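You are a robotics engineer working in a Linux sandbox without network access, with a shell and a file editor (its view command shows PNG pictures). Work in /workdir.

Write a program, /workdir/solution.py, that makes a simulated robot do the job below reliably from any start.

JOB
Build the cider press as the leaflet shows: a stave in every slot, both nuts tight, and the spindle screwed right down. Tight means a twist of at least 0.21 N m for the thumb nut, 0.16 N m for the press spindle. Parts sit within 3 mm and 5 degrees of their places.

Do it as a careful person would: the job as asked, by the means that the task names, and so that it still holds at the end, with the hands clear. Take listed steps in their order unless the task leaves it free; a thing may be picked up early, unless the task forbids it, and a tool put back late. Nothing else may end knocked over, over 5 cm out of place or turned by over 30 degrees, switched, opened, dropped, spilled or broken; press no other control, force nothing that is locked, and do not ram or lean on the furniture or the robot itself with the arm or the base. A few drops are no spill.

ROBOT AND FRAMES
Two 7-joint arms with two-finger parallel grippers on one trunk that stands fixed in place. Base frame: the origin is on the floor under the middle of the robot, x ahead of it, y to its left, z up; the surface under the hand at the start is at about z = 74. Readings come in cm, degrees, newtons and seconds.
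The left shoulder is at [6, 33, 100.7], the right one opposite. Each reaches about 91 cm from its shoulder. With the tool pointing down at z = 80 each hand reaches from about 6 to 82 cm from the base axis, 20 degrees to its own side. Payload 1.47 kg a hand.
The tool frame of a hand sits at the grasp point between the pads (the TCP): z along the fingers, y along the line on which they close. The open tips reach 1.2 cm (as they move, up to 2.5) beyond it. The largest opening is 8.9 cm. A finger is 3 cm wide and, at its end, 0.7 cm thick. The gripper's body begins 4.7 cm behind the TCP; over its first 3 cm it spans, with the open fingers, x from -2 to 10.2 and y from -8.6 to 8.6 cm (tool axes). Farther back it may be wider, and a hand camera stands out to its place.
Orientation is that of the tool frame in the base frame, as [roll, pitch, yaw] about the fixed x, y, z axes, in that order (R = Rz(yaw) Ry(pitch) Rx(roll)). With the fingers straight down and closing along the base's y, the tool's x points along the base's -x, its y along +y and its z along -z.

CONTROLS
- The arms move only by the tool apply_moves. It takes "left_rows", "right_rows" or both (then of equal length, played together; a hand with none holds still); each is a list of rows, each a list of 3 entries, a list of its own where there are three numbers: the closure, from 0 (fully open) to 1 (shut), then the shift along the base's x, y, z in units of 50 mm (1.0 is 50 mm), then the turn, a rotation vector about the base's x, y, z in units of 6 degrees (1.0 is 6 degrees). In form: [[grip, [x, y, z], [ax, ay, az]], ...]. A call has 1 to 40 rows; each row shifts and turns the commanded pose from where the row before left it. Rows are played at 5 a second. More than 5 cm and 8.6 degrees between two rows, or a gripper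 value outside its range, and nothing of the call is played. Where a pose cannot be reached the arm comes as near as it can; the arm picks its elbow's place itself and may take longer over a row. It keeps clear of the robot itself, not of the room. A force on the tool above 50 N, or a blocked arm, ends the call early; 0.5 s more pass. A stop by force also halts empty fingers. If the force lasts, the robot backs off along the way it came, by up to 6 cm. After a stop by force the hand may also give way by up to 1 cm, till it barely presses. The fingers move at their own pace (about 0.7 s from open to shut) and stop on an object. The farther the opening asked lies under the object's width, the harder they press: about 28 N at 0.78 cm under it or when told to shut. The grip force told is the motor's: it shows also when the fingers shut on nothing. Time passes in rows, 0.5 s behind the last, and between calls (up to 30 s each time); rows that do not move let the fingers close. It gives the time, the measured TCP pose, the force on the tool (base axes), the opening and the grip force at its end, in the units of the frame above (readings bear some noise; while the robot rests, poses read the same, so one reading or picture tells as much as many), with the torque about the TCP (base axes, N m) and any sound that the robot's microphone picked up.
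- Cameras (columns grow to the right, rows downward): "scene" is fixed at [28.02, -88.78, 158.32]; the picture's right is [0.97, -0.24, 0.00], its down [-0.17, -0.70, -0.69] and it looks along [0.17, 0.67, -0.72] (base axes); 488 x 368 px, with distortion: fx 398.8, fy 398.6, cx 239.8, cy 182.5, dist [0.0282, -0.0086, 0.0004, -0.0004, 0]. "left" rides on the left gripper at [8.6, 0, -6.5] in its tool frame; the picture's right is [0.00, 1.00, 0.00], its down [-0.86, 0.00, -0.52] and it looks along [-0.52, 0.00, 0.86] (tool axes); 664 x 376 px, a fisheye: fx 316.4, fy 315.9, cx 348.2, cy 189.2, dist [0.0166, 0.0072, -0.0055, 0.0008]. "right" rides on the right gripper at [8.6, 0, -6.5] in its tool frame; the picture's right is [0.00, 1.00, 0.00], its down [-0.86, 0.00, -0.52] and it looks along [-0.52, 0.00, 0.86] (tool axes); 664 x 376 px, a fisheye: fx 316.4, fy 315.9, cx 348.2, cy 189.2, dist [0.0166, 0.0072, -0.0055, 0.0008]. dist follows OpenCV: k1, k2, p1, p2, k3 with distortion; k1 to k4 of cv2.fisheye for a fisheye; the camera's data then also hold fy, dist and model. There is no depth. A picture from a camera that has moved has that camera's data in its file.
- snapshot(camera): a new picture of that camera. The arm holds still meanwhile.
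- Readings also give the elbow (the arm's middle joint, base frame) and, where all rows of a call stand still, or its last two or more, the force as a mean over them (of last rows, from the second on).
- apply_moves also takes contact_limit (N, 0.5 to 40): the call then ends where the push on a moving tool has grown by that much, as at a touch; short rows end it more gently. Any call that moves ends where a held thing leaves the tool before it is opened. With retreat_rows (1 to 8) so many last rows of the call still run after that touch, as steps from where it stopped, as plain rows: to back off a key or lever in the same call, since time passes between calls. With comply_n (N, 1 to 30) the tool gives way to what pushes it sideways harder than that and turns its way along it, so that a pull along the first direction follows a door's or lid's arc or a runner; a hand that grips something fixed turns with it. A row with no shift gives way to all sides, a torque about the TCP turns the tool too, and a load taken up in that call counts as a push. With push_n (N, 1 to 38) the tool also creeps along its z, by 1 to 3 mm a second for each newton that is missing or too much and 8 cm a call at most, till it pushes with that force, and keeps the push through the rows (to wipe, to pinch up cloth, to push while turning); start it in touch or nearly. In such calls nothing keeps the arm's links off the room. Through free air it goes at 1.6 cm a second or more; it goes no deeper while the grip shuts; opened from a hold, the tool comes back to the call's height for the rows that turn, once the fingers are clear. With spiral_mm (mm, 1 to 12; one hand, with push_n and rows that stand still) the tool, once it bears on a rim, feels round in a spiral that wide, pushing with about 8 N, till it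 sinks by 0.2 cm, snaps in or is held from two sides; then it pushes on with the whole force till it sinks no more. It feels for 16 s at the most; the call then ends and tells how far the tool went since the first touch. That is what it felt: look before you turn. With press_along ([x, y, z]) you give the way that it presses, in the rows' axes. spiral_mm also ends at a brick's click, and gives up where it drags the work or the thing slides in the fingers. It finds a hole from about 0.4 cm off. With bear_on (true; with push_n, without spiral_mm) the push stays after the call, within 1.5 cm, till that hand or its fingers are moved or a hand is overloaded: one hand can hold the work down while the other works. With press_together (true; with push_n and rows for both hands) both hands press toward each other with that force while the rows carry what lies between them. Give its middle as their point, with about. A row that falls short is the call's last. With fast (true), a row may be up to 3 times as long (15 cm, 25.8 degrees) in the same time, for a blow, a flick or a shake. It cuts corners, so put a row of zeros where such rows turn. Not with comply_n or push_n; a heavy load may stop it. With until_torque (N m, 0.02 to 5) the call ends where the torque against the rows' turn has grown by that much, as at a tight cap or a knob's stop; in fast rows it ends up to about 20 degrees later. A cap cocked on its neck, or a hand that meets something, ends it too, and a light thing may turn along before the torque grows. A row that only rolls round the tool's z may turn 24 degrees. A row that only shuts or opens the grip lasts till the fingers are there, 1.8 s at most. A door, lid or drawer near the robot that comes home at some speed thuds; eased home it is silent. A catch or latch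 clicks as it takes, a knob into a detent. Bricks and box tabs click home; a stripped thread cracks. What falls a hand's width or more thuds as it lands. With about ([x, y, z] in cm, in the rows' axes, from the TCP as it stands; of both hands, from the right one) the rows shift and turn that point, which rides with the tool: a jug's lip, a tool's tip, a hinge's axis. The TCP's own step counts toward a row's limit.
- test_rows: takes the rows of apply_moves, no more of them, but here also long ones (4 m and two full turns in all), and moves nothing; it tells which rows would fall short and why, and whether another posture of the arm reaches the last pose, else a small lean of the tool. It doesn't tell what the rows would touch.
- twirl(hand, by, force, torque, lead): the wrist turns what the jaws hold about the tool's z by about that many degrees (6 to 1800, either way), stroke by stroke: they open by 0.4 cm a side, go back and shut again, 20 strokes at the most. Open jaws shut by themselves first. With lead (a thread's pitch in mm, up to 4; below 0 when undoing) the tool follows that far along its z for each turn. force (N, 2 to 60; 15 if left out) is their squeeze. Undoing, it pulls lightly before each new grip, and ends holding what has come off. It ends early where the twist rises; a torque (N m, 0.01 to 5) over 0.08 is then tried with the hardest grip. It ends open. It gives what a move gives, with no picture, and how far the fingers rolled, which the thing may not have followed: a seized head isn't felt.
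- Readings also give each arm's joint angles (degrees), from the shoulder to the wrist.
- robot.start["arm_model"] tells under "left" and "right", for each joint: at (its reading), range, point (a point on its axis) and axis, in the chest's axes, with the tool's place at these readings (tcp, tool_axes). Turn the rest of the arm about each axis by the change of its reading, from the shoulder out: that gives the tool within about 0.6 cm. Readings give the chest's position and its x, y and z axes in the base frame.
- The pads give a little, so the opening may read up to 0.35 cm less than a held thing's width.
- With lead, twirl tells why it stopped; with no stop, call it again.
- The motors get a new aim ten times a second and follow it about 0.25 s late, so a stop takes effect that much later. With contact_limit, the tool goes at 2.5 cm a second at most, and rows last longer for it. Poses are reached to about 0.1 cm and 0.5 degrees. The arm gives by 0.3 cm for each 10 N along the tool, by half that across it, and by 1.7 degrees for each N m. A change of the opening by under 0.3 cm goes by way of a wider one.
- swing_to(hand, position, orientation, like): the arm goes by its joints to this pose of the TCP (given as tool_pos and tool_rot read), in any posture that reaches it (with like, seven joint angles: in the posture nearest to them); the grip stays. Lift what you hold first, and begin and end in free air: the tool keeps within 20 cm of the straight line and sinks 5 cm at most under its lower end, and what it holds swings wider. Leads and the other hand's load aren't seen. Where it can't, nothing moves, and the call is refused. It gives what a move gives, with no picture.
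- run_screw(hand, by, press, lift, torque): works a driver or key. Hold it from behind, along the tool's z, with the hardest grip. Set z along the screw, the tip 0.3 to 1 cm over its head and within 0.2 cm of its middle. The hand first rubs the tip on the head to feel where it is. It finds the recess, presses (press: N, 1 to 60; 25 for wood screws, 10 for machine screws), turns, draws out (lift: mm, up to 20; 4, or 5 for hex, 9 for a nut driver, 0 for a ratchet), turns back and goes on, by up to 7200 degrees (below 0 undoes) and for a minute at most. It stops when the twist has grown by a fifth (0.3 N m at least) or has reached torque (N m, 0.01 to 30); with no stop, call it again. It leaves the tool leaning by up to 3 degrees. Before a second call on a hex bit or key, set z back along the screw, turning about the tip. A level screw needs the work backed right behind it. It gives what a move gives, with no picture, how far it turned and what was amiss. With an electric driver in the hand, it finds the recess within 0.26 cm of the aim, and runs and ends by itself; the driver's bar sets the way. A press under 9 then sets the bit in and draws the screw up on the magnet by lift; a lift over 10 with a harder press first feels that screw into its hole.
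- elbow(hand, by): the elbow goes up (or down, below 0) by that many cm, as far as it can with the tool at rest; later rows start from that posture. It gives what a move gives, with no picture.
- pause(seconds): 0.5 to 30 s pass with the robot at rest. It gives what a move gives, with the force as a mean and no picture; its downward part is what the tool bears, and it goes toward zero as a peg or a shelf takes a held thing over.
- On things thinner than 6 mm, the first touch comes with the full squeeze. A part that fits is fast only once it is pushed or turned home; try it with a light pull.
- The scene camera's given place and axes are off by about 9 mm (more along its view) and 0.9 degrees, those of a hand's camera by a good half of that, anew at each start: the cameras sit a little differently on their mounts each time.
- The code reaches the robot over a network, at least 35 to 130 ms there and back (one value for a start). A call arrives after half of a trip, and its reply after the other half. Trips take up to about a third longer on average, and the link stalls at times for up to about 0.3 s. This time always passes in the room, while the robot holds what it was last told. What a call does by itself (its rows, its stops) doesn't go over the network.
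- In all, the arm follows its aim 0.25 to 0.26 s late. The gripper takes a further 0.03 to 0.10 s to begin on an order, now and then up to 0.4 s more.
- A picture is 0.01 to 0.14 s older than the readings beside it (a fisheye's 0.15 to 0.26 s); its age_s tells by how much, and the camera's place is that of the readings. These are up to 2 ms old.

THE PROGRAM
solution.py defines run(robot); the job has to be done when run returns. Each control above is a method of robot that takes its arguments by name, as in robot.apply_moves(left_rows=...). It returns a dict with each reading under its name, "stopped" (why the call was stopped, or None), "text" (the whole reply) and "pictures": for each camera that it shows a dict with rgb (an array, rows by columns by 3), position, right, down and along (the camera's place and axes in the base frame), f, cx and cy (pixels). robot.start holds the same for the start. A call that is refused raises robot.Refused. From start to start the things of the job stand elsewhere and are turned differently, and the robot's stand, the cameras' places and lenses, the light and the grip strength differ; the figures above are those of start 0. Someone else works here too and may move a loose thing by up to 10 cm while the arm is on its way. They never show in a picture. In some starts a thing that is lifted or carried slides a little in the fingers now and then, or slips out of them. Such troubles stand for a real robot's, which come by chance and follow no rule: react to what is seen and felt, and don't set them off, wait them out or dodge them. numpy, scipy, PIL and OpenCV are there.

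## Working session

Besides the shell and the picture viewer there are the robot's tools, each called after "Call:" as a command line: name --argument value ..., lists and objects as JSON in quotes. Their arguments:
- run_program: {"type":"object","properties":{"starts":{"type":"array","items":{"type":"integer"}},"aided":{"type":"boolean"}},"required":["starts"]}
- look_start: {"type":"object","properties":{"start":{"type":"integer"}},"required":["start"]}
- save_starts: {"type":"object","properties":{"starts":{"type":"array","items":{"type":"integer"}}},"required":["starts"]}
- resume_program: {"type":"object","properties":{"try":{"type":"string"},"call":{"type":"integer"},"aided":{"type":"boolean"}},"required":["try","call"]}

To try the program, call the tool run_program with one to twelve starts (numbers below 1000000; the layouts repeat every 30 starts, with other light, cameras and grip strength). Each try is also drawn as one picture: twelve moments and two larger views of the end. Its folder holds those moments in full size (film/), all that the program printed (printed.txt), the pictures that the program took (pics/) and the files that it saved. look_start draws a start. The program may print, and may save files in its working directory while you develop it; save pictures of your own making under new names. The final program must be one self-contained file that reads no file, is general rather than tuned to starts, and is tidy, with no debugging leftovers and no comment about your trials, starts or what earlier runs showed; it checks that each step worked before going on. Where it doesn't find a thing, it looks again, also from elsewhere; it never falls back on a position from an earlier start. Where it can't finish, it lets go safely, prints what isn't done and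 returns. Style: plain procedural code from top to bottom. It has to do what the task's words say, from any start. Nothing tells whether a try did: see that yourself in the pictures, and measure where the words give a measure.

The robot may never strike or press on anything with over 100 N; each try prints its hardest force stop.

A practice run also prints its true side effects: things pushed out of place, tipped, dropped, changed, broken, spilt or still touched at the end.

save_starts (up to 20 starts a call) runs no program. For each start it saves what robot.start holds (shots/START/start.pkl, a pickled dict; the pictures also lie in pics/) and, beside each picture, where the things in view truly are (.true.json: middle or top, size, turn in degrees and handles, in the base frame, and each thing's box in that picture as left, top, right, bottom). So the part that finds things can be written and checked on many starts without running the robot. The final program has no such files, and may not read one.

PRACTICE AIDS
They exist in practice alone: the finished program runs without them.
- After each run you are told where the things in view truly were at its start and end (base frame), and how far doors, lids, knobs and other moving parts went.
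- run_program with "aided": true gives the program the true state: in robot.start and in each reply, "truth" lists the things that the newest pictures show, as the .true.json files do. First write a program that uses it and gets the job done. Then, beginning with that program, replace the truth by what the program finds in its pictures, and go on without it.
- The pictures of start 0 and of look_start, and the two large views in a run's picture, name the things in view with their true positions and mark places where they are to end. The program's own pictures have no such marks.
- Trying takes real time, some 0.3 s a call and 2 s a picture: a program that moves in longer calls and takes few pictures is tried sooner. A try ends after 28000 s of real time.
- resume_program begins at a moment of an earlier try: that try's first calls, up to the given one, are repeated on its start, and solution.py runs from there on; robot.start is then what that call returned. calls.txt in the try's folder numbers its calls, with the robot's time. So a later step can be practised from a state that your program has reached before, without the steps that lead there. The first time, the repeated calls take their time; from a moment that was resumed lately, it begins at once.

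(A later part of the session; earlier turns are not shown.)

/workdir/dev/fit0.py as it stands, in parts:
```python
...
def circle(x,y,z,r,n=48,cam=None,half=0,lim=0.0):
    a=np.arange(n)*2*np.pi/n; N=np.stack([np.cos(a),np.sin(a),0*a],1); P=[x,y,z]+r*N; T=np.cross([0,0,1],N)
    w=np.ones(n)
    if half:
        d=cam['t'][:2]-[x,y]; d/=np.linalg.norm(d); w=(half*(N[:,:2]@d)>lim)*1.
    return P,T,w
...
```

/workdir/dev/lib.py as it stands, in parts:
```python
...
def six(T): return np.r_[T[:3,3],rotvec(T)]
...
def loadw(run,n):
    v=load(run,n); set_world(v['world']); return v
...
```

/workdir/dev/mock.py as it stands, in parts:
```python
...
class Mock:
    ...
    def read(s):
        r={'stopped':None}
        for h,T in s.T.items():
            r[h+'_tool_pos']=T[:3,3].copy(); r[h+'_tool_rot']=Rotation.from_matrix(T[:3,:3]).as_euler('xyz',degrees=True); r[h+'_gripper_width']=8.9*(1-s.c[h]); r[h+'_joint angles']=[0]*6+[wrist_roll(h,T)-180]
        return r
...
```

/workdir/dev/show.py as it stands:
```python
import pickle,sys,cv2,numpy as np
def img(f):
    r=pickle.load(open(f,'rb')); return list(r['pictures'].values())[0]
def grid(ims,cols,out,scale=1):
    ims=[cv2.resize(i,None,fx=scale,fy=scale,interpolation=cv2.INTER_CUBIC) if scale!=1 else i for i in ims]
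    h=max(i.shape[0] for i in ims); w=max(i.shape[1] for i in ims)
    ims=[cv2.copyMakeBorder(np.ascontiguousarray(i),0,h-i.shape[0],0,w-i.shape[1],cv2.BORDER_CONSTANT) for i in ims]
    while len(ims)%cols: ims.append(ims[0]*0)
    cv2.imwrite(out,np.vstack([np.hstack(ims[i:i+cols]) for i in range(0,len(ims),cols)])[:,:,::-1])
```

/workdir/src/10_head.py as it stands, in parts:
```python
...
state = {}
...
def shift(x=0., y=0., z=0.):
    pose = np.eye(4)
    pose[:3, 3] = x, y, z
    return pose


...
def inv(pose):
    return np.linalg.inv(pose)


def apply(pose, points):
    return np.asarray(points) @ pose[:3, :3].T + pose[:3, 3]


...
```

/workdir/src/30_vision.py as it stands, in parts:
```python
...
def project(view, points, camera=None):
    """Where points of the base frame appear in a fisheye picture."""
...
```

Call:
run_program --starts '[153,154,158,170,172,156,159,162,163,164,165,166]'

```text
start 153: the program ran to its end; ended at 1657 s after 636 calls; force stops 0; side effects: none; picture: runs/028_start153/film.png
truly, at the start (base frame, cm): oak stave middle [33.7, 12.9, 79.8], turned -65.0 degrees; oak stave middle [35.3, 9.3, 79.8], turned -65.0 degrees; oak stave middle [37.0, 5.7, 79.8], turned -65.0 degrees; oak stave middle [38.9, 15.4, 79.8], turned -65.0 degrees; oak stave middle [40.6, 11.7, 79.8], turned -65.0 degrees; oak stave middle [42.3, 8.1, 79.8], turned -65.0 degrees; oak stave middle [35.2, -28.2, 79.8], turned -121.0 degrees; oak stave middle [33.2, -31.6, 79.8], turned -121.0 degrees; oak stave middle [31.1, -35.1, 79.8], turned -121.0 degrees; oak stave middle [40.2, -31.1, 79.8], turned -121.0 degrees; oak stave middle [38.2, -34.6, 79.8], turned -121.0 degrees; oak stave middle [36.1, -38.0, 79.8],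 turned -121.0 degrees; pressing plate middle [62.5, -23.1, 77.0], turned 105.0 degrees; spacer block middle [37.8, -58.4, 75.5], turned 91.0 degrees; iron thrust block middle [33.2, -48.4, 75.6], turned -178.0 degrees; basket hoop middle [61.3, 7.5, 75.0], turned 59.0 degrees
truly, at the end (base frame, cm): oak stave middle [48.5, -4.1, 81.8], turned -180.0 degrees; oak stave middle [51.5, -4.8, 81.8], turned 150.0 degrees; oak stave middle [53.7, -13.0, 81.8], turned -120.0 degrees; oak stave middle [45.6, -4.9, 81.8], turned -150.0 degrees; oak stave middle [53.7, -7.0, 81.8], turned 120.0 degrees; oak stave middle [54.5, -10.0, 81.8], turned -89.0 degrees; oak stave middle [48.5, -16.0, 81.8], turned 0.0 degrees; oak stave middle [43.3, -13.0, 81.8], turned -60.0 degrees; oak stave middle [42.5, -10.0, 81.8], turned 90.0 degrees; oak stave middle [45.5, -15.2, 81.8], turned 150.0 degrees; oak stave middle [51.5, -15.2, 81.8], turned -150.0 degrees; pressing plate middle [48.5, -9.9, 81.8], turned 121.0 degrees; spacer block middle [48.5, -9.9, 81.7], turned 166.0 degrees; iron thrust block middle [48.5, -9.9, 84.8], turned -117.0 degrees; basket hoop middle [48.7, -10.3, 86.6], turned 32.0 degrees; cross beam middle [48.5, -10.1, 90.3], turned -90.0 degrees
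Trying again, as the spindle is not where it was.
The press is built.

start 154: the program ran to its end; ended at 1631 s after 607 calls; force stops 0; side effects: none; picture: runs/028_start154/film.png
truly, at the start (base frame, cm): oak stave middle [41.8, 16.8, 79.8], turned -86.0 degrees; oak stave middle [42.1, 12.8, 79.8], turned -86.0 degrees; oak stave middle [42.3, 8.9, 79.8], turned -86.0 degrees; oak stave middle [47.6, 17.2, 79.8], turned -86.0 degrees; oak stave middle [47.8, 13.2, 79.8], turned -86.0 degrees; oak stave middle [48.1, 9.2, 79.8], turned -86.0 degrees; oak stave middle [55.2, -22.4, 79.8], turned -87.0 degrees; oak stave middle [55.4, -26.4, 79.8], turned -87.0 degrees; oak stave middle [55.6, -30.4, 79.8], turned -87.0 degrees; oak stave middle [61.0, -22.1, 79.8], turned -87.0 degrees; oak stave middle [61.2, -26.1, 79.8], turned -87.0 degrees; oak stave middle [61.4, -30.1, 79.8], turned -87.0 degrees; pressing plate middle [44.0, -37.7, 77.0], turned -14.0 degrees; spacer block middle [58.4, -43.6, 75.5], turned 89.0 degrees; iron thrust block middle [46.6, -55.1, 75.6], turned -175.0 degrees; basket hoop middle [66.2, 15.4, 75.0], turned -69.0 degrees
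truly, at the end (base frame, cm): oak stave middle [53.4, -2.0, 81.8], turned -120.0 degrees; oak stave middle [58.5, 1.0, 81.8], turned 179.0 degrees; oak stave middle [61.5, 0.2, 81.8], turned 150.0 degrees; oak stave middle [55.5, 0.2, 81.8], turned -150.0 degrees; oak stave middle [63.7, -2.0, 81.8], turned 120.0 degrees; oak stave middle [64.5, -5.0, 81.8], turned -89.0 degrees; oak stave middle [52.5, -5.0, 81.8], turned -90.0 degrees; oak stave middle [61.5, -10.2, 81.8], turned 30.0 degrees; oak stave middle [55.5, -10.2, 81.8], turned -30.0 degrees; oak stave middle [58.5, -11.0, 81.8], turned 180.0 degrees; oak stave middle [63.7, -8.0, 81.8], turned 60.0 degrees; oak stave middle [53.3, -8.0, 81.8], turned -60.0 degrees; pressing plate middle [58.5, -5.0, 81.8], turned 16.0 degrees; spacer block middle [58.7, -5.0, 81.7], turned 135.0 degrees; iron thrust block middle [58.5, -5.1, 84.8], turned -115.0 degrees; basket hoop middle [58.6, -5.1, 86.5], turned -98.0 degrees
The press is built.

start 158: the program ran to its end; ended at 1760 s after 683 calls; force stops 0; side effects: none; picture: runs/028_start158/film.png
truly, at the start (base frame, cm): oak stave middle [50.5, 20.9, 79.8], turned -122.0 degrees; oak stave middle [48.4, 17.5, 79.8], turned -122.0 degrees; oak stave middle [46.3, 14.1, 79.8], turned -122.0 degrees; oak stave middle [55.5, 17.9, 79.8], turned -122.0 degrees; oak stave middle [53.4, 14.5, 79.8], turned -122.0 degrees; oak stave middle [51.2, 11.1, 79.8], turned -122.0 degrees; oak stave middle [44.7, -23.3, 79.8], turned -91.0 degrees; oak stave middle [44.6, -27.3, 79.8], turned -91.0 degrees; oak stave middle [44.5, -31.3, 79.8], turned -91.0 degrees; oak stave middle [50.4, -23.4, 79.8], turned -91.0 degrees; oak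 stave middle [50.4, -27.4, 79.8], turned -91.0 degrees; oak stave middle [50.3, -31.4, 79.8], turned -91.0 degrees; pressing plate middle [65.0, -31.9, 77.0], turned -117.0 degrees; spacer block middle [51.6, -48.7, 75.5], turned -156.0 degrees; iron thrust block middle [62.1, -59.0, 75.6], turned 40.0 degrees; basket hoop middle [69.3, 9.6, 75.0], turned -92.0 degrees
truly, at the end (base frame, cm): oak stave middle [57.5, -10.0, 81.8], turned 90.0 degrees; oak stave middle [58.3, -7.1, 81.8], turned -120.0 degrees; oak stave middle [60.5, -4.8, 81.8], turned 30.0 degrees; oak stave middle [66.5, -4.8, 81.8], turned 150.0 degrees; oak stave middle [68.7, -7.0, 81.8], turned 120.0 degrees; oak stave middle [66.5, -15.2, 81.8], turned -150.0 degrees; oak stave middle [60.5, -15.2, 81.8], turned -30.0 degrees; oak stave middle [58.3, -13.0, 81.8], turned -60.0 degrees; oak stave middle [69.5, -10.0, 81.8], turned 90.0 degrees; oak stave middle [68.7, -13.0, 81.8], turned -120.0 degrees; oak stave middle [63.5, -16.0, 81.8], turned 180.0 degrees; pressing plate middle [63.5, -10.1, 81.8], turned -101.0 degrees; iron thrust block middle [63.5, -10.0, 84.8], turned 55.0 degrees; basket hoop middle [63.6, -10.0, 86.5], turned -61.0 degrees; cross beam middle [63.5, -10.1, 90.3], turned 90.0 degrees; thumb nut middle [63.5, -20.4, 92.0], turned 120.0 degrees
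Trying again, as the thrust block has slipped out of the fingers.
Trying again, as the stave has slipped out of the fingers.
The press is built.

start 170: the program ran to its end; ended at 409 s after 207 calls; force stops 0; side effects: none; picture: runs/028_start170/film.png
truly, at the start (base frame, cm): oak stave middle [54.3, 22.6, 79.8], turned -93.0 degrees; oak stave middle [54.1, 18.6, 79.8], turned -93.0 degrees; oak stave middle [53.9, 14.6, 79.8], turned -93.0 degrees; oak stave middle [60.1, 22.3, 79.8], turned -93.0 degrees; oak stave middle [59.9, 18.3, 79.8], turned -93.0 degrees; oak stave middle [59.7, 14.3, 79.8], turned -93.0 degrees; oak stave middle [53.0, -28.7, 79.8], turned -85.0 degrees; oak stave middle [53.4, -32.7, 79.8], turned -85.0 degrees; oak stave middle [53.7, -36.6, 79.8], turned -85.0 degrees; oak stave middle [58.8, -28.1, 79.8], turned -85.0 degrees; oak stave middle [59.1, -32.1, 79.8], turned -85.0 degrees; oak stave middle [59.5, -36.1, 79.8], turned -85.0 degrees; pressing plate middle [79.1, -14.1, 77.0], turned -92.0 degrees; spacer block middle [44.8, -27.4, 75.5], turned -53.0 degrees; iron thrust block middle [88.2, -46.0, 75.6], turned -74.0 degrees; basket hoop middle [76.7, 13.8, 75.0], turned -86.0 degrees
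truly, at the end (base frame, cm): oak stave middle [54.3, 22.6, 79.8], turned -93.0 degrees; oak stave middle [54.1, 18.6, 79.8], turned -93.0 degrees; oak stave middle [53.9, 14.6, 79.8], turned -93.0 degrees; oak stave middle [60.1, 22.3, 79.8], turned -93.0 degrees; oak stave middle [59.9, 18.3, 79.8], turned -93.0 degrees; oak stave middle [59.7, 14.3, 79.8], turned -93.0 degrees; oak stave middle [53.0, -28.7, 79.8], turned -85.0 degrees; oak stave middle [53.4, -32.7, 79.8], turned -85.0 degrees; oak stave middle [53.7, -36.6, 79.8], turned -85.0 degrees; oak stave middle [58.8, -28.1, 79.8], turned -85.0 degrees; oak stave middle [59.1, -32.1, 79.8], turned -85.0 degrees; oak stave middle [59.5, -36.1, 79.8], turned -85.0 degrees; pressing plate middle [63.5, -5.0, 81.8], turned -77.0 degrees; spacer block middle [63.6, -5.0, 81.7], turned -52.0 degrees; iron thrust block middle [88.2, -46.0, 75.6], turned -74.0 degrees; basket hoop middle [76.7, 13.8, 75.0], turned -86.0 degrees
Trying again, as the fingers touched something on their way down to the thrust block.
Stopping, as the thrust block is nowhere to be seen. Not done: thrust block, staves, hoop, beam, nuts, spindle.

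start 172: the program ran to its end; ended at 1938 s after 771 calls; force stops 0; side effects: none; picture: runs/028_start172/film.png
truly, at the start (base frame, cm): oak stave middle [52.5, 14.3, 79.8], turned -85.0 degrees; oak stave middle [52.8, 10.4, 79.8], turned -85.0 degrees; oak stave middle [53.2, 6.4, 79.8], turned -85.0 degrees; oak stave middle [58.2, 14.9, 79.8], turned -85.0 degrees; oak stave middle [58.6, 10.9, 79.8], turned -85.0 degrees; oak stave middle [58.9, 6.9, 79.8], turned -85.0 degrees; oak stave middle [47.9, -21.7, 79.8], turned -103.0 degrees; oak stave middle [47.0, -25.6, 79.8], turned -103.0 degrees; oak stave middle [46.1, -29.5, 79.8], turned -103.0 degrees; oak stave middle [53.5, -23.0, 79.8], turned -103.0 degrees; oak stave middle [52.6, -26.9, 79.8], turned -103.0 degrees; oak stave middle [51.8, -30.8, 79.8], turned -103.0 degrees; pressing plate middle [76.7, -29.2, 77.0], turned 91.0 degrees; spacer block middle [52.6, -41.4, 75.5], turned 21.0 degrees; iron thrust block middle [65.5, -19.3, 75.6], turned -144.0 degrees; basket hoop middle [52.9, 37.4, 75.0], turned 163.0 degrees
truly, at the end (base frame, cm): oak stave middle [66.5, 0.2, 81.8], turned -30.0 degrees; oak stave middle [68.7, -2.1, 81.8], turned -60.0 degrees; oak stave middle [68.7, -8.0, 81.8], turned -120.0 degrees; oak stave middle [60.5, 0.2, 81.8], turned 30.0 degrees; oak stave middle [63.5, 1.0, 81.8], turned 0.0 degrees; oak stave middle [57.5, -5.0, 81.8], turned -90.0 degrees; oak stave middle [66.5, -10.2, 81.8], turned -150.0 degrees; oak stave middle [60.5, -10.2, 81.8], turned -30.0 degrees; oak stave middle [60.0, -2.8, 83.0], turned -121.0 degrees; oak stave middle [69.5, -5.0, 81.8], turned 90.0 degrees; oak stave middle [63.5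, -11.0, 81.8], turned 0.0 degrees; oak stave middle [58.3, -8.0, 81.8], turned -60.0 degrees; pressing plate middle [63.5, -4.9, 81.8], turned 121.0 degrees; spacer block middle [63.5, -5.0, 81.7], turned 6.0 degrees; iron thrust block middle [63.4, -4.9, 84.8], turned -144.0 degrees; basket hoop middle [63.6, -5.1, 86.5], turned 153.0 degrees
Trying again, as the stave has slipped out of the fingers.
Trying again, as the fingers touched something on their way down to the stave.
Trying again, as the stave has slipped out of the fingers.
The press is built.

start 156: the program ran to its end; ended at 1613 s after 605 calls; force stops 0; side effects: none; picture: runs/028_start156/film.png
truly, at the start (base frame, cm): oak stave middle [41.8, 18.5, 79.8], turned -102.0 degrees; oak stave middle [40.9, 14.6, 79.8], turned -102.0 degrees; oak stave middle [40.1, 10.7, 79.8], turned -102.0 degrees; oak stave middle [47.4, 17.3, 79.8], turned -102.0 degrees; oak stave middle [46.6, 13.4, 79.8], turned -102.0 degrees; oak stave middle [45.8, 9.5, 79.8], turned -102.0 degrees; oak stave middle [48.1, -23.2, 79.8], turned -78.0 degrees; oak stave middle [48.9, -27.1, 79.8], turned -78.0 degrees; oak stave middle [49.7, -31.0, 79.8], turned -78.0 degrees; oak stave middle [53.7, -22.0, 79.8], turned -78.0 degrees; oak stave middle [54.6, -25.9, 79.8], turned -78.0 degrees; oak stave middle [55.4, -29.8, 79.8], turned -78.0 degrees; pressing plate middle [66.9, -23.0, 77.0], turned -13.0 degrees; spacer block middle [40.7, -3.0, 75.5], turned -145.0 degrees; iron thrust block middle [45.5, -46.8, 75.6], turned 24.0 degrees; basket hoop middle [64.9, 22.4, 75.0], turned 34.0 degrees
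truly, at the end (base frame, cm): oak stave middle [58.5, 6.0, 81.8], turned 0.0 degrees; oak stave middle [58.5, -6.0, 81.8], turned -180.0 degrees; oak stave middle [61.5, 5.2, 81.8], turned -30.0 degrees; oak stave middle [63.7, 3.0, 81.8], turned -60.0 degrees; oak stave middle [63.7, -3.0, 81.8], turned -120.0 degrees; oak stave middle [64.5, 0.0, 81.8], turned -90.0 degrees; oak stave middle [55.5, -5.2, 81.8], turned -29.0 degrees; oak stave middle [53.3, -3.0, 81.8], turned 120.0 degrees; oak stave middle [52.5, 0.0, 81.8], turned 90.0 degrees; oak stave middle [61.5, -5.2, 81.8], turned -150.0 degrees; oak stave middle [55.5, 5.2, 81.8], turned 30.0 degrees; oak stave middle [53.3, 3.0, 81.8], turned 60.0 degrees; pressing plate middle [58.5, 0.0, 81.8], turned 3.0 degrees; spacer block middle [58.5, 0.0, 81.7], turned -159.0 degrees; iron thrust block middle [58.5, 0.0, 84.8], turned 70.0 degrees; basket hoop middle [58.5, 0.0, 86.6], turned 5.0 degrees
The press is built.

start 159: the program ran to its end; ended at 1567 s after 630 calls; force stops 0; side effects: none; picture: runs/028_start159/film.png
truly, at the start (base frame, cm): oak stave middle [29.7, 20.4, 79.8], turned -89.0 degrees; oak stave middle [29.7, 16.4, 79.8], turned -89.0 degrees; oak stave middle [29.8, 12.4, 79.8], turned -89.0 degrees; oak stave middle [35.5, 20.5, 79.8], turned -89.0 degrees; oak stave middle [35.5, 16.5, 79.8], turned -89.0 degrees; oak stave middle [35.6, 12.5, 79.8], turned -89.0 degrees; oak stave middle [43.9, -20.0, 79.8], turned -82.0 degrees; oak stave middle [44.5, -24.0, 79.8], turned -82.0 degrees; oak stave middle [45.1, -28.0, 79.8], turned -82.0 degrees; oak stave middle [49.7, -19.2, 79.8], turned -82.0 degrees; oak stave middle [50.2, -23.2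, 79.8], turned -82.0 degrees; oak stave middle [50.8, -27.1, 79.8], turned -82.0 degrees; pressing plate middle [62.9, -22.5, 77.0], turned -97.0 degrees; spacer block middle [64.8, 0.4, 75.5], turned 167.0 degrees; iron thrust block middle [62.3, -12.5, 75.6], turned -16.0 degrees; basket hoop middle [48.6, 21.5, 75.0], turned -103.0 degrees
truly, at the end (base frame, cm): oak stave middle [43.3, 3.0, 81.8], turned -120.0 degrees; oak stave middle [45.5, 5.2, 81.8], turned -150.0 degrees; oak stave middle [48.5, 6.0, 81.8], turned 180.0 degrees; oak stave middle [51.5, 5.2, 81.8], turned 150.0 degrees; oak stave middle [53.7, 3.0, 81.8], turned 120.0 degrees; oak stave middle [54.5, 0.0, 81.8], turned -90.0 degrees; oak stave middle [53.7, -3.0, 81.8], turned -120.0 degrees; oak stave middle [45.5, -5.2, 81.8], turned -30.0 degrees; oak stave middle [42.5, 0.0, 81.8], turned 90.0 degrees; oak stave middle [51.5, -5.2, 81.8], turned 30.0 degrees; oak stave middle [43.3, -3.0, 81.8], turned 120.0 degrees; oak stave middle [48.5, -6.0, 81.8], turned -179.0 degrees; pressing plate middle [48.5, 0.0, 81.8], turned -63.0 degrees; spacer block middle [48.6, 0.0, 81.7], turned -177.0 degrees; iron thrust block middle [48.5, 0.0, 84.8], turned 15.0 degrees; basket hoop middle [48.5, 0.0, 86.5], turned -161.0 degrees
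Trying again, as the nut is not where it was.
The press is built.

start 162: the program ran to its end; ended at 1608 s after 624 calls; force stops 0; side effects: none; picture: runs/028_start162/film.png
truly, at the start (base frame, cm): oak stave middle [35.5, 12.3, 79.8], turned -113.0 degrees; oak stave middle [34.0, 8.6, 79.8], turned -113.0 degrees; oak stave middle [32.5, 4.9, 79.8], turned -113.0 degrees; oak stave middle [40.9, 10.0, 79.8], turned -113.0 degrees; oak stave middle [39.4, 6.3, 79.8], turned -113.0 degrees; oak stave middle [37.8, 2.6, 79.8], turned -113.0 degrees; oak stave middle [36.4, -32.1, 79.8], turned -93.0 degrees; oak stave middle [36.2, -36.1, 79.8], turned -93.0 degrees; oak stave middle [35.9, -40.1, 79.8], turned -93.0 degrees; oak stave middle [42.2, -32.4, 79.8], turned -93.0 degrees; oak stave middle [41.9, -36.4, 79.8], turned -93.0 degrees; oak stave middle [41.7, -40.4, 79.8], turned -93.0 degrees; pressing plate middle [55.1, -26.0, 77.0], turned 16.0 degrees; spacer block middle [34.8, -13.8, 75.5], turned -52.0 degrees; iron thrust block middle [46.7, -47.0, 75.6], turned -72.0 degrees; basket hoop middle [64.7, 11.9, 75.0], turned -157.0 degrees
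truly, at the end (base frame, cm): oak stave middle [48.5, -4.0, 81.8], turned -180.0 degrees; oak stave middle [48.5, -16.0, 81.8], turned -179.0 degrees; oak stave middle [51.5, -4.8, 81.8], turned 150.0 degrees; oak stave middle [53.7, -7.0, 81.8], turned 121.0 degrees; oak stave middle [53.7, -13.0, 81.8], turned -120.0 degrees; oak stave middle [54.5, -10.0, 81.8], turned -90.0 degrees; oak stave middle [43.3, -7.1, 81.8], turned 60.0 degrees; oak stave middle [42.5, -10.0, 81.8], turned 90.0 degrees; oak stave middle [43.3, -13.0, 81.8], turned 120.0 degrees; oak stave middle [51.5, -15.2, 81.8], turned -150.0 degrees; oak stave middle [45.5, -15.2, 81.8], turned 150.0 degrees; oak stave middle [45.5, -4.8, 81.8], turned 30.0 degrees; pressing plate middle [48.5, -10.0, 81.8], turned 32.0 degrees; spacer block middle [48.6, -10.0, 81.7], turned -51.0 degrees; iron thrust block middle [48.6, -10.0, 84.8], turned -26.0 degrees; basket hoop middle [48.7, -9.9, 86.6], turned -98.0 degrees
The press is built.

start 163: the program ran to its end; ended at 1613 s after 628 calls; force stops 0; side effects: none; picture: runs/028_start163/film.png
truly, at the start (base frame, cm): oak stave middle [38.6, 5.2, 79.8], turned -81.0 degrees; oak stave middle [39.2, 1.3, 79.8], turned -81.0 degrees; oak stave middle [39.8, -2.7, 79.8], turned -81.0 degrees; oak stave middle [44.3, 6.1, 79.8], turned -81.0 degrees; oak stave middle [44.9, 2.2, 79.8], turned -81.0 degrees; oak stave middle [45.5, -1.8, 79.8], turned -81.0 degrees; oak stave middle [49.0, -34.6, 79.8], turned -93.0 degrees; oak stave middle [48.8, -38.6, 79.8], turned -93.0 degrees; oak stave middle [48.6, -42.6, 79.8], turned -93.0 degrees; oak stave middle [54.8, -34.9, 79.8], turned -93.0 degrees; oak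 stave middle [54.6, -38.9, 79.8], turned -93.0 degrees; oak stave middle [54.4, -42.9, 79.8], turned -93.0 degrees; pressing plate middle [65.8, -31.7, 77.0], turned 101.0 degrees; spacer block middle [39.1, -28.2, 75.5], turned 44.0 degrees; iron thrust block middle [35.4, -49.5, 75.6], turned -9.0 degrees; basket hoop middle [64.7, 0.7, 75.0], turned 15.0 degrees
truly, at the end (base frame, cm): oak stave middle [48.3, -12.0, 81.8], turned -120.0 degrees; oak stave middle [58.7, -12.0, 81.8], turned 120.0 degrees; oak stave middle [56.5, -9.8, 81.8], turned 150.0 degrees; oak stave middle [59.5, -15.0, 81.8], turned -90.0 degrees; oak stave middle [53.5, -9.0, 81.8], turned 0.0 degrees; oak stave middle [56.5, -20.2, 81.8], turned 30.0 degrees; oak stave middle [50.5, -20.2, 81.8], turned 150.0 degrees; oak stave middle [47.5, -15.0, 81.8], turned 90.0 degrees; oak stave middle [58.7, -18.0, 81.8], turned 60.0 degrees; oak stave middle [48.3, -18.0, 81.8], turned 120.0 degrees; oak stave middle [53.5, -21.0, 81.8], turned 180.0 degrees; pressing plate middle [53.6, -15.1, 81.8], turned 116.0 degrees; spacer block middle [53.6, -15.0, 81.7], turned 14.0 degrees; iron thrust block middle [53.6, -15.1, 84.8], turned -8.0 degrees; basket hoop middle [53.5, -15.1, 86.5], turned 15.0 degrees; cross beam middle [53.6, -15.1, 90.3], turned 90.0 degrees
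The press is built.

start 164: the program ran to its end; ended at 2367 s after 1342 calls; force stops 0; side effects: none; picture: runs/028_start164/film.png
truly, at the start (base frame, cm): oak stave middle [46.9, 24.9, 79.8], turned -95.0 degrees; oak stave middle [46.5, 20.9, 79.8], turned -95.0 degrees; oak stave middle [46.2, 16.9, 79.8], turned -95.0 degrees; oak stave middle [52.6, 24.4, 79.8], turned -95.0 degrees; oak stave middle [52.3, 20.4, 79.8], turned -95.0 degrees; oak stave middle [52.0, 16.4, 79.8], turned -95.0 degrees; oak stave middle [45.8, -19.7, 79.8], turned -82.0 degrees; oak stave middle [46.4, -23.7, 79.8], turned -82.0 degrees; oak stave middle [47.0, -27.6, 79.8], turned -82.0 degrees; oak stave middle [51.6, -18.9, 79.8], turned -82.0 degrees; oak stave middle [52.1, -22.8, 79.8], turned -82.0 degrees; oak stave middle [52.7, -26.8, 79.8], turned -82.0 degrees; pressing plate middle [66.8, -17.7, 77.0], turned -145.0 degrees; spacer block middle [64.5, -32.7, 75.5], turned -101.0 degrees; iron thrust block middle [65.7, -42.6, 75.6], turned 44.0 degrees; basket hoop middle [67.1, 21.1, 75.0], turned 103.0 degrees
truly, at the end (base frame, cm): oak stave middle [59.9, 50.0, 78.8], turned 20.0 degrees; oak stave middle [58.5, 6.2, 81.8], turned 180.0 degrees; oak stave middle [61.5, 5.2, 81.8], turned -30.0 degrees; oak stave middle [70.2, 48.1, 78.8], turned 19.0 degrees; oak stave middle [64.5, 0.0, 81.8], turned -90.0 degrees; oak stave middle [63.7, 3.0, 81.8], turned -60.0 degrees; oak stave middle [58.5, -6.0, 81.8], turned 0.0 degrees; oak stave middle [55.5, -5.4, 81.8], turned -30.0 degrees; oak stave middle [44.1, -10.1, 78.8], turned -40.0 degrees; oak stave middle [63.7, -3.0, 81.8], turned -120.0 degrees; oak stave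 middle [61.5, -5.2, 81.8], turned -150.0 degrees; oak stave middle [52.7, -26.8, 79.8], turned -82.0 degrees; pressing plate middle [55.0, 0.9, 81.8], turned -140.0 degrees; spacer block middle [58.2, -0.2, 81.7], turned -2.0 degrees; iron thrust block middle [58.2, -0.2, 84.8], turned 81.0 degrees; basket hoop middle [67.1, 21.1, 75.0], turned 103.0 degrees
Trying again, as the stave has slipped out of the fingers.
Trying again, as the stave does not go into its place.
Trying again, as the stave does not go into its place.
Trying again, as the stave does not go into its place.
Trying again, as the stave does not go into its place.
Trying again, as the stave does not go into its place.
Trying again, as the stave does not go into its place.
Trying again, as the stave does not go into its place.
Trying again, as the stave does not go into its place.
Trying again, as the stave does not go into its place.
Trying again, as the stave does not go into its place.
Trying again, as the stave does not go into its place.
Trying again, as the stave does not go into its place.
Trying again, as the stave does not go into its place.
Trying again, as the stave does not go into its place.
Stopping, as the stave is not in its place after many tries. Not done: staves, hoop, beam, nuts, spindle.

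start 165: the program ran to its end; ended at 1837 s after 875 calls; force stops 0; side effects: none; picture: runs/028_start165/film.png
truly, at the start (base frame, cm): oak stave middle [35.3, 3.3, 79.8], turned -62.0 degrees; oak stave middle [37.2, -0.2, 79.8], turned -62.0 degrees; oak stave middle [39.1, -3.7, 79.8], turned -62.0 degrees; oak stave middle [40.4, 6.1, 79.8], turned -62.0 degrees; oak stave middle [42.3, 2.6, 79.8], turned -62.0 degrees; oak stave middle [44.2, -1.0, 79.8], turned -62.0 degrees; oak stave middle [44.4, -35.5, 79.8], turned -106.0 degrees; oak stave middle [43.3, -39.3, 79.8], turned -106.0 degrees; oak stave middle [42.1, -43.2, 79.8], turned -106.0 degrees; oak stave middle [49.9, -37.1, 79.8], turned -106.0 degrees; oak stave middle [48.8, -40.9, 79.8], turned -106.0 degrees; oak stave middle [47.7, -44.8, 79.8], turned -106.0 degrees; pressing plate middle [68.1, -26.6, 77.0], turned 0.0 degrees; spacer block middle [42.0, -24.8, 75.5], turned -45.0 degrees; iron thrust block middle [34.7, -45.6, 75.6], turned 83.0 degrees; basket hoop middle [62.7, 4.5, 75.0], turned -155.0 degrees
truly, at the end (base frame, cm): oak stave middle [48.3, -18.0, 81.8], turned -60.0 degrees; oak stave middle [53.5, -9.0, 81.8], turned -180.0 degrees; oak stave middle [58.7, -12.0, 81.8], turned 120.0 degrees; oak stave middle [50.5, -9.8, 81.8], turned -150.0 degrees; oak stave middle [56.5, -9.8, 81.8], turned 150.0 degrees; oak stave middle [59.5, -15.0, 81.8], turned -90.0 degrees; oak stave middle [58.7, -18.0, 81.8], turned -120.0 degrees; oak stave middle [53.5, -21.0, 81.8], turned 0.0 degrees; oak stave middle [48.3, -12.0, 81.8], turned 60.0 degrees; oak stave middle [56.5, -20.2, 81.8], turned 30.0 degrees; oak stave middle [50.5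, -20.2, 81.8], turned -30.0 degrees; oak stave middle [47.5, -15.0, 81.8], turned -90.0 degrees; pressing plate middle [53.5, -14.9, 81.8], turned 16.0 degrees; spacer block middle [53.5, -14.9, 81.7], turned -44.0 degrees; iron thrust block middle [53.6, -14.9, 84.8], turned -157.0 degrees; basket hoop middle [53.5, -15.0, 86.5], turned -154.0 degrees
Trying again, as the nut has slipped out of the fingers.
Trying again, as the nut is not seen on its thread.
Stopping, as the nut is not in its place after many tries. Not done: nuts, spindle.

start 166: the program ran to its end; ended at 1949 s after 774 calls; force stops 0; side effects: none; picture: runs/028_start166/film.png
truly, at the start (base frame, cm): oak stave middle [35.9, 20.9, 79.8], turned -116.0 degrees; oak stave middle [34.2, 17.3, 79.8], turned -116.0 degrees; oak stave middle [32.4, 13.7, 79.8], turned -116.0 degrees; oak stave middle [41.1, 18.4, 79.8], turned -116.0 degrees; oak stave middle [39.4, 14.7, 79.8], turned -116.0 degrees; oak stave middle [37.7, 11.1, 79.8], turned -116.0 degrees; oak stave middle [33.6, -23.2, 79.8], turned -84.0 degrees; oak stave middle [34.1, -27.2, 79.8], turned -84.0 degrees; oak stave middle [34.5, -31.2, 79.8], turned -84.0 degrees; oak stave middle [39.4, -22.6, 79.8], turned -84.0 degrees; oak stave middle [39.8, -26.6, 79.8], turned -84.0 degrees; oak stave middle [40.3, -30.5, 79.8], turned -84.0 degrees; pressing plate middle [49.9, -18.9, 77.0], turned 90.0 degrees; spacer block middle [67.6, -22.0, 75.5], turned 89.0 degrees; iron thrust block middle [36.1, -50.8, 75.6], turned -120.0 degrees; basket hoop middle [57.9, 20.0, 75.0], turned -72.0 degrees
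truly, at the end (base frame, cm): oak stave middle [45.5, 5.2, 81.8], turned 30.0 degrees; oak stave middle [48.5, 6.0, 81.8], turned -180.0 degrees; oak stave middle [51.5, 5.2, 81.8], turned 150.0 degrees; oak stave middle [53.7, 3.0, 81.8], turned 120.0 degrees; oak stave middle [53.7, -3.0, 81.8], turned -120.0 degrees; oak stave middle [54.5, 0.0, 81.8], turned -90.0 degrees; oak stave middle [48.5, -6.0, 81.8], turned 0.0 degrees; oak stave middle [43.3, 3.0, 81.8], turned -120.0 degrees; oak stave middle [42.5, 0.0, 81.8], turned -90.0 degrees; oak stave middle [51.5, -5.2, 81.8], turned -150.0 degrees; oak stave middle [45.5, -5.2, 81.8], turned -30.0 degrees; oak stave middle [43.3, -3.0, 81.8], turned 120.0 degrees; pressing plate middle [48.4, 0.0, 81.8], turned 90.0 degrees; spacer block middle [48.3, 0.0, 81.7], turned -22.0 degrees; iron thrust block middle [48.5, 0.0, 84.8], turned -59.0 degrees; basket hoop middle [48.6, 0.0, 86.5], turned -101.0 degrees
Trying again, as the stave has slipped out of the fingers.
Trying again, as the nut has slipped out of the fingers.
The press is built.
```

```bash
cd /workdir; grep -v -e candidate -e joints -e picture runs/028_start170/log.txt | tail -60 | cut -c1-260
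```

```text
[0 0s] park right [69.3, -31.0, -27.4, 111.5, -13.8, 96.4, -136.2]
[3 9s]    parked [-24.2, 14.8, -1.2, 73.1, 0.2, 92.1, -0.1]
[16 31s] park left [41.8, -26.1, -4.4, 126.4, -17.3, 55.4, 34.2]
[19 38s]    parked [-24.6, 15.0, -0.7, 72.8, 0.1, 92.3, -0.1]
[32 56s] find leaflet
[32 56s] find rack
[32 56s] find rack
[32 56s] find beam
[32 56s] find hoop
[32 56s] find plate
[32 56s] find spindle
[32 56s] find spacer
[32 56s] find thrust block
[32 56s] find nut
[32 56s] find nut
[48 108s] park right [-8.9, 54.7, 60.3, 69.5, -46.3, 80.0, -108.8]
[52 117s]    parked [-25.0, 14.9, -0.1, 73.0, -0.2, 92.1, -0.3]
[68 141s] mounts [array([-0.25, -0.2 ,  0.41, -0.11,  0.37,  0.18]), array([-0.05,  0.29, -0.17,  0.11, -0.51, -0.5 ])]
[68 141s] things [('base', array([63.5 , -5.01,  0.01]), 0.89), ('leaflet', array([87.09,  1.09,  1.45]), 0.23), ('rack', array([ 56.26, -32.34, -84.81]), 0.77), ('rack', array([56.98, 18.44, 86.77]), 0.73), ('beam', array([ 46.68,  19.47, -82.32]), 0.84), ('h
[68 141s] PLAN plate right 2.6 1.59 1.6 lead 0.0 leans [20, 20] [  63.5    -5.01   78.8    -0.     -0.   -149.99]
[68 141s] park left [10.8, 46.6, 43.0, 73.8, -46.8, 67.3, -103.6]
[72 159s]    parked [-25.1, 15.0, -0.1, 72.7, 0.1, 92.2, 0.0]
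[76 167s] sight plate 0.05 [ 79.15 -14.13  74.     0.     0.    -0.5 ]
[79 172s] sight plate 0.02 [ 79.14 -14.15  74.     0.     0.    -0.5 ]
[79 172s] grip error [-0.05  0.03  0.02  0.28 -0.   -0.1 ]
[80 174s] gripped 1.63 28.1 [-0.7, -0.2, 1.5]
[87 184s]    ease 0 [-0.05  0.02  0.04] [ 0.05 -0.09 -0.21]
[88 186s] stopped 
[88 186s] slide 0.05 [0.5, 0.5, 0.0] [-0.08, -0.02, 0.0]
[91 190s] check plate 0.9 [-0.05  0.02  0.    0.    0.   -0.  ]
[91 190s] PLAN spacer right 1.1 4.8 1.6 lead 4.7 leans [0, 0] [  63.55   -5.01   80.23   -0.     -0.   -149.99]
[96 198s] sight spacer 0.06 [ 44.83 -27.39  74.     0.     0.    -0.5 ]
[99 203s] sight spacer 0.01 [ 44.84 -27.39  74.     0.     0.    -0.5 ]
[99 203s] grip error [-0.05  0.03  0.02 -0.1   0.1  -0.  ]
[100 205s] gripped 4.77 28.1 [-0.4, 0.4, 0.4]
[108 217s]    ease 0 [-0.    0.08 -0.02] [ 0.14 -0.04 -0.01]
[109 226s] stopped 
[109 226s] slide -0.03 [1.1, 0.4, -0.8] [-0.05, 0.01, -0.02]
[112 229s] check spacer 0.77 [-0.08  0.01  0.    0.    0.    0.  ]
[112 229s] PLAN thrust block right 4.5 3.75 1.6 lead 1.7 leans [36, 36] [  63.55   -5.01   83.25   -0.     -0.   -179.99]
[117 238s] sight thrust block 0.09 [ 88.15 -45.97  74.     0.     0.    -0.5 ]
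[119 243s] stopped 
[119 243s] MISHAP the fingers touched something on their way down to the thrust block
[143 273s] park right [6.9, -28.8, 23.4, 126.8, 1.9, 53.5, 19.5]
[146 280s]    parked [-24.3, 14.8, -1.2, 73.1, 0.4, 92.1, -0.6]
[159 297s] hunt scores [0.06 0.06 0.06 0.06 0.06]
[159 297s]    evidence [(113, 1.0), (113, 1.0)]
[159 297s] locate thrust block 0.94 [ 88.16 -45.93  75.29] tilt 0.5
[159 297s] park left [9.3, -28.3, 21.5, 126.5, 0.7, 53.8, 20.6]
[162 321s]    parked [-22.1, 14.6, -3.7, 73.5, 0.8, 91.7, -0.9]
[180 347s] park right [10.4, -28.9, 31.2, 124.3, 0.4, 56.4, 31.3]
[183 355s]    parked [-21.9, 15.1, -4.1, 72.7, 1.1, 92.4, -0.7]
[196 372s] hunt scores [0.03 0.03 0.03 0.03 0.03]
[196 372s]    evidence [(90, 1.0), (89, 1.0)]
[196 372s] locate thrust block 0.9 [ 88.16 -45.89  75.25] tilt 0.6
[196 372s] park left [9.5, -28.8, 32.0, 124.0, 0.8, 56.6, 31.1]
[199 397s]    parked [-20.8, 15.2, -5.4, 72.6, 1.3, 92.5, -1.1]
[203 403s] TROUBLE the thrust block is nowhere to be seen
[203 403s] park right [-11.9, 40.8, 3.9, 79.6, -4.3, 29.5, 2.3]
[207 409s]    parked [-24.0, 14.6, -1.5, 73.5, 0.3, 91.8, -0.4]
```

View /workdir/runs/028_start170/film.png

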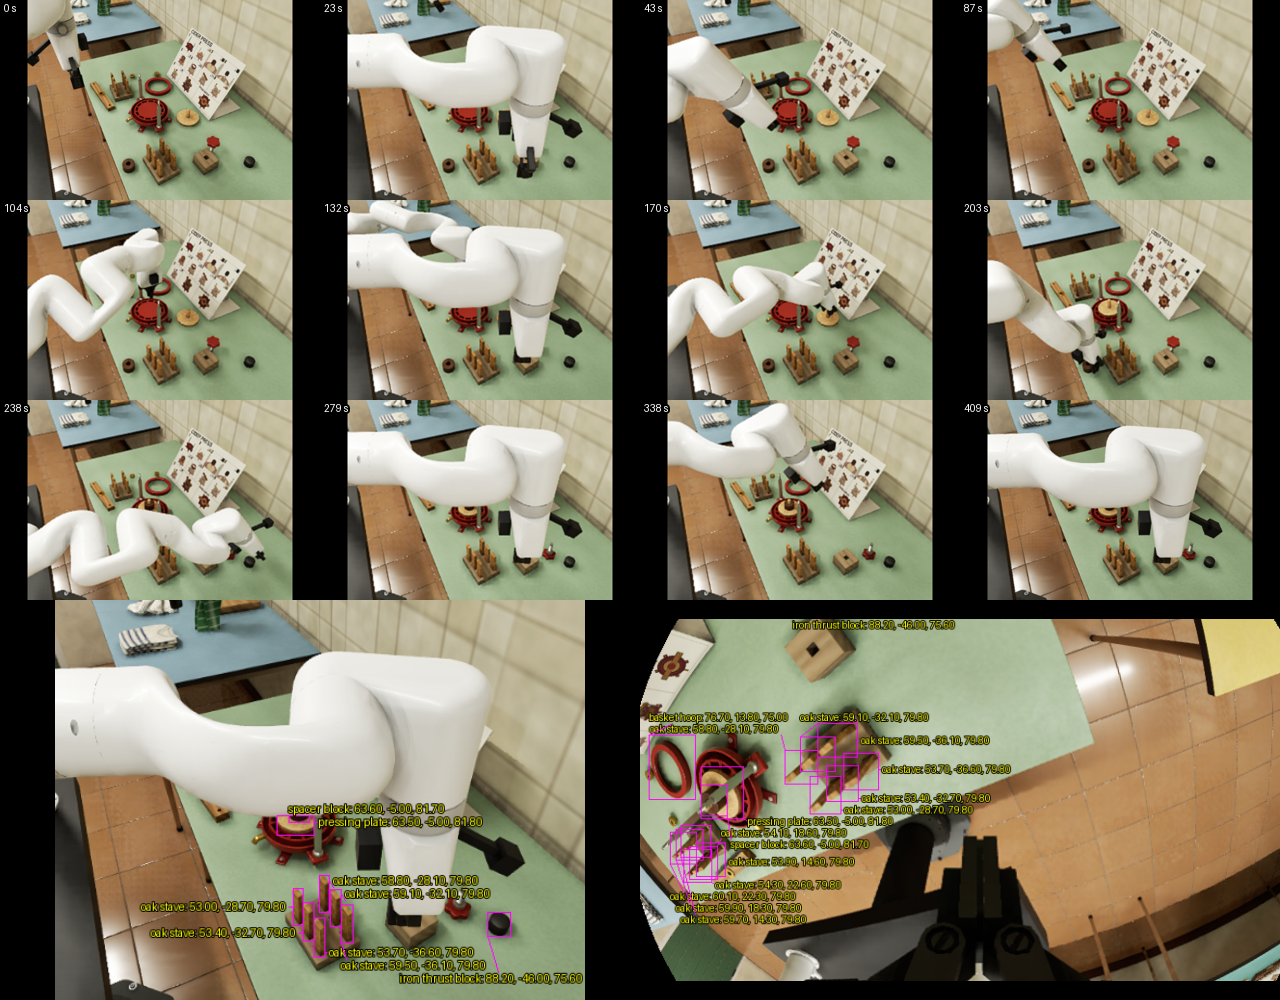

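```bash
cd /workdir && ls runs/028_start170 runs/028_start170/film runs/028_start170/pics | head -120; grep -n -e picture -e joints -e things runs/028_start170/log.txt | sed -n 36,70p | cut -c1-700; sed -n 112,126p runs/028_start170/calls.txt | cut -c1-300; cat dev/lib.py
```

```text
runs/028_start170:
calls.txt
film
film.png
log.txt
pics
printed.txt
solution.py
v001.pkl
v002.pkl
v003.pkl
v004.pkl
v005.pkl
v006.pkl
v007.pkl
v008.pkl
v009.pkl
v010.pkl
v011.pkl
v012.pkl
v013.pkl
v014.pkl
v015.pkl
v016.pkl
v017.pkl
v018.pkl
v019.pkl
v020.pkl
v021.pkl
v022.pkl
v023.pkl
v024.pkl
v025.pkl
v026.pkl
v027.pkl
v028.pkl
v029.pkl
v030.pkl
v031.pkl
v032.pkl
v033.pkl
v034.pkl
v035.pkl
v036.pkl
v037.pkl
v038.pkl
v039.pkl
v040.pkl
v041.pkl
v042.pkl
v043.pkl
v044.pkl
v045.pkl
world.pkl

runs/028_start170/film:
00_0s.png
01_23s.png
02_43s.png
03_87s.png
04_104s.png
05_132s.png
06_170s.png
07_203s.png
08_238s.png
09_279s.png
10_338s.png
11_409s.png

runs/028_start170/pics:
000_left.json
000_left.png
000_right.json
000_right.png
000_scene.json
000_scene.png
009_left.json
009_left.png
013_left.json
013_left.png
016_left.json
016_left.png
020_left.json
020_left.png
029_right.json
029_right.png
033_right.json
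033_right.png
036_right.json
036_right.png
040_right.json
040_right.png
046_right.json
046_right.png
049_right.json
049_right.png
053_right.json
053_right.png
057_right.json
057_right.png
060_right.json
060_right.png
070_left.json
070_left.png
073_left.json
073_left.png
077_left.json
077_left.png
080_left.json
080_left.png
084_left.json
084_left.png
094_right.json
094_right.png
098_right.json
098_right.png
111_right.json
111_right.png
117_right.json
117_right.png
96:[64 137s] joints left [16.4, 55.1, 35.1, 51.6, -28.8, 80.3, -54.6]
97:[65 137s] picture 17
98:[67 141s] joints left [10.8, 46.6, 43.0, 73.8, -46.8, 67.3, -103.6]
99:[68 141s] picture 18
101:[68 141s] things [('base', array([63.5 , -5.01,  0.01]), 0.89), ('leaflet', array([87.09,  1.09,  1.45]), 0.23), ('rack', array([ 56.26, -32.34, -84.81]), 0.77), ('rack', array([56.98, 18.44, 86.77]), 0.73), ('beam', array([ 46.68,  19.47, -82.32]), 0.84), ('hoop', array([76.68, 13.78, -0.5 ]), 0.89), ('plate', array([ 79.1 , -14.11,  -0.5 ]), 0.92), ('spindle', array([ 77.78, -35.18,   3.17]), 0.85), ('spacer', array([ 44.77, -27.39,  -0.5 ]), 0.93), ('thrust block', array([ 88.13, -45.88,  -0.5 ]), 0.86), ('nut', array([67.37, 29.04, -0.5 ]), 0.88), ('nut', array([81.13, 25.01, -0.5 ]), 0.77), ('holder', array([ 72.51, -38.77,   7.26]), 0.94)]
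104:[71 158s] joints left [-41.3, 15.6, 20.5, 72.9, -5.4, 92.5, 3.5]
106:[75 167s] joints right [6.9, 47.8, 11.4, 70.1, -11.2, 43.0, 5.4]
107:[76 167s] picture 19
111:[79 172s] picture 20
117:[83 180s] joints right [9.3, 26.4, 17.4, 107.7, -11.5, 27.5, 2.8]
121:[91 190s] picture 21
124:[95 198s] joints right [-6.1, -2.9, 14.2, 143.1, 1.6, 39.8, -22.7]
125:[96 198s] picture 22
129:[99 203s] picture 23
135:[103 212s] joints right [14.3, 38.1, 16.7, 76.6, -11.1, 67.0, 2.0]
139:[112 229s] picture 24
142:[116 238s] joints right [-16.2, 60.8, 11.0, 59.9, -4.0, 24.2, -10.2]
143:[117 238s] picture 25
149:[124 250s] joints right [-12.3, 40.9, 4.3, 79.2, -4.3, 30.0, 2.1]
150:[125 250s] picture 26
151:[128 254s] joints right [-11.7, 41.8, 3.6, 79.8, -4.7, 28.4, 2.9]
152:[129 254s] picture 27
153:[133 261s] joints right [-20.3, -37.6, 2.5, 134.0, 16.8, 59.5, -33.4]
154:[134 261s] picture 28
155:[136 265s] joints right [-16.9, 5.8, 10.4, 95.3, 8.5, 52.2, -20.4]
156:[137 265s] picture 29
157:[139 269s] joints right [4.1, 10.4, 21.4, 90.1, -13.2, 53.5, 19.6]
158:[140 269s] picture 30
159:[142 273s] joints right [6.9, -28.8, 23.4, 126.8, 1.9, 53.5, 19.5]
160:[143 273s] picture 31
162:[145 279s] joints right [-15.3, 15.0, -12.5, 73.3, 3.3, 92.1, -2.5]
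164:[149 285s] joints left [-17.3, -37.9, 0.3, 134.7, 15.0, 58.6, -32.0]
165:[150 285s] picture 32
166:[152 289s] joints left [-13.8, 5.5, 6.9, 95.5, 9.4, 52.2, -21.0]
167:[153 289s] picture 33
112 229.1 s snapshot
113 230.7 s apply_moves
114 231.8 s apply_moves
115 236.6 s apply_moves
116 237.9 s apply_moves
117 238.0 s snapshot
118 241.1 s apply_moves
119 242.6 s apply_moves
120 244.4 s apply_moves
121 246.0 s apply_moves
122 246.9 s apply_moves
123 248.7 s apply_moves
124 250.0 s apply_moves
125 250.1 s snapshot
126 251.3 s apply_moves
import sys,glob,pickle,time
import numpy as np
from scipy.optimize import least_squares
np.set_printoptions(precision=2,suppress=True,linewidth=200)
for f in sorted(glob.glob('/workdir/src/*.py')): exec(compile(open(f).read(),f,'exec'))
def dev_note(*a): print(*a)
def dev_keep(v): pass
np.set_printoptions(legacy='1.25')
sys.path.insert(0,'/workdir/dev')
from show import grid
NOM=shift(8.6,0,-6.5)@turn(z=90)@turn(x=-31.13)
def prep(v):
    v['tone']=(16*np.sqrt(v['rgb'].astype(np.float32)+4)).astype(np.float32); return v
def old(f):
    r=pickle.load(open('/workdir/runs/'+f+'.pkl','rb')); h,p=list(r['pictures'].items())[0]
    t=shift(*r[h+'_tool_pos']); t[:3,:3]=Rotation.from_euler('xyz',r[h+'_tool_rot'],degrees=True).as_matrix()
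    return prep(dict(p,hand=h,tool=t,width=r[h+'_gripper_width']))
def mount0():
    mr,br,ml,bl=pickle.load(open('/workdir/dev/cal2.pkl','rb')); mr=[-.38,-.19,-.49,-.01,-.22,.3]; state['mount']={'left':NOM@nudge(ml),'right':NOM@nudge(mr)}
def draw(v,model,pose,size=150,sc=3):
    P,px,n,off,seen=match_edges(v,model,pose,2); uv=project(v,apply(pose,P))
    c=project(v,apply(pose,[0,0,model['height']/2])) if not len(uv) else uv.mean(0); h=size//2
    m=np.clip(c,[h,h],[664-h,376-h]).astype(int)-h
    im=v['rgb'].copy(); im[clear_pixels(v)<.5]=im[clear_pixels(v)<.5]*.6+[0,0,70]
    im=cv2.resize(im[m[1]:m[1]+size,m[0]:m[0]+size],None,fx=sc,fy=sc,interpolation=cv2.INTER_CUBIC)
    for p,o,s in zip((uv-m+.5)*sc-.5,off,seen): cv2.circle(im,tuple(np.round(p).astype(int)),1,(0,0,255) if s and abs(o)<1 else (255,0,255),-1)
    return im
def six(T): return np.r_[T[:3,3],rotvec(T)]
def load(run,n):
    v=prep(pickle.load(open(glob.glob('/workdir/runs/%s*/v%03d.pkl'%(run,n))[0],'rb'))); state['mount']=dict(v['mount']); return v
def set_world(w):
    T=[dict(t) for t in w['things']]
    for t in T:
        t['model']=SHAPES[t['kind']] if t['kind']!='rack' else rack_shape([])
        if 'rack' in t and isinstance(t['rack'],int): t['rack']=T[t['rack']]
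    state.update(things=T,base=([t for t in T if t['kind']=='base']+[None])[0],mount=dict(w['mount']),held={h:T[i] for h,i in w['held'].items()},closure=dict(w['closure']),out=set(w['out']))
    state['table tone']=w['tone']
    fill(w)
def loadw(run,n):
    v=load(run,n); set_world(v['world']); return v
def fill(w):
    for t in state['things']: t.setdefault('status', 'installed' if 'home' in t else 'standing')
    P = np.concatenate([apply(t['pose'], t['model']['edges'][:, 0])[:, :2] for t in state['things'] if t['kind'] not in ('arm base', 'leaflet', 'stave')])
    state['table'] = w.get('table') or (P.min(0), P.max(0)); state['random'] = np.random.default_rng(0)
def dev_truth(*a): pass
def dev_six(T): return six(T)
```

```bash
cd /workdir && cat > /tmp/a.py <<'E'
exec(open('/workdir/dev/lib.py').read())
ims=[]
for n in (25,26,29,30):
    v=loadw('028_start170',n); print(n, six(v['tool']))
    im=v['rgb'].copy()
    for t in state['things']:
        if t['kind'] in('spindle','thrust block','holder'):
            for p in project(v,apply(t['pose'],t['model']['edges'][::3,0])): cv2.circle(im,tuple(np.round(p).astype(int).tolist()),1,(0,0,255),-1)
    ims.append(im)
ims+= [cv2.resize(cv2.imread('/workdir/runs/028_start170/film/%s.png'%f)[...,::-1],(664,500))[100:476] for f in ('08_238s','10_338s')]
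grid(ims,2,'view/a.png',1)
v=loadw('028_start170',25)
sp=[t for t in state['things'] if t['kind']=='spindle'][0]; th=[t for t in state['things'] if t['kind']=='thrust block'][0]
T=shift(z=-7)@v['tool']
print('spindle in tool', apply(inv(T), apply(sp['pose'],[[0,0,7.7],[2.7,0,7.7],[-2.7,0,7.7],[0,2.7,7.7],[0,-2.7,7.7]])))
E
python3 /tmp/a.py
```

```text
25 [ 87.11 -45.93  84.62 170.95  -0.85  56.04]
26 [ 80.72 -44.76  91.52 171.37 -12.95  46.1 ]
29 [  66.99  -38.01  112.05 -171.75  -15.1   -43.17]
30 [  64.93   -9.99  112.   -171.84  -15.11  -42.87]
spindle in tool [[ -5.19 -10.67  -8.86]
 [ -3.02 -10.84  -7.26]
 [ -7.36 -10.49 -10.45]
 [ -5.33 -13.36  -8.96]
 [ -5.05  -7.97  -8.76]]
```

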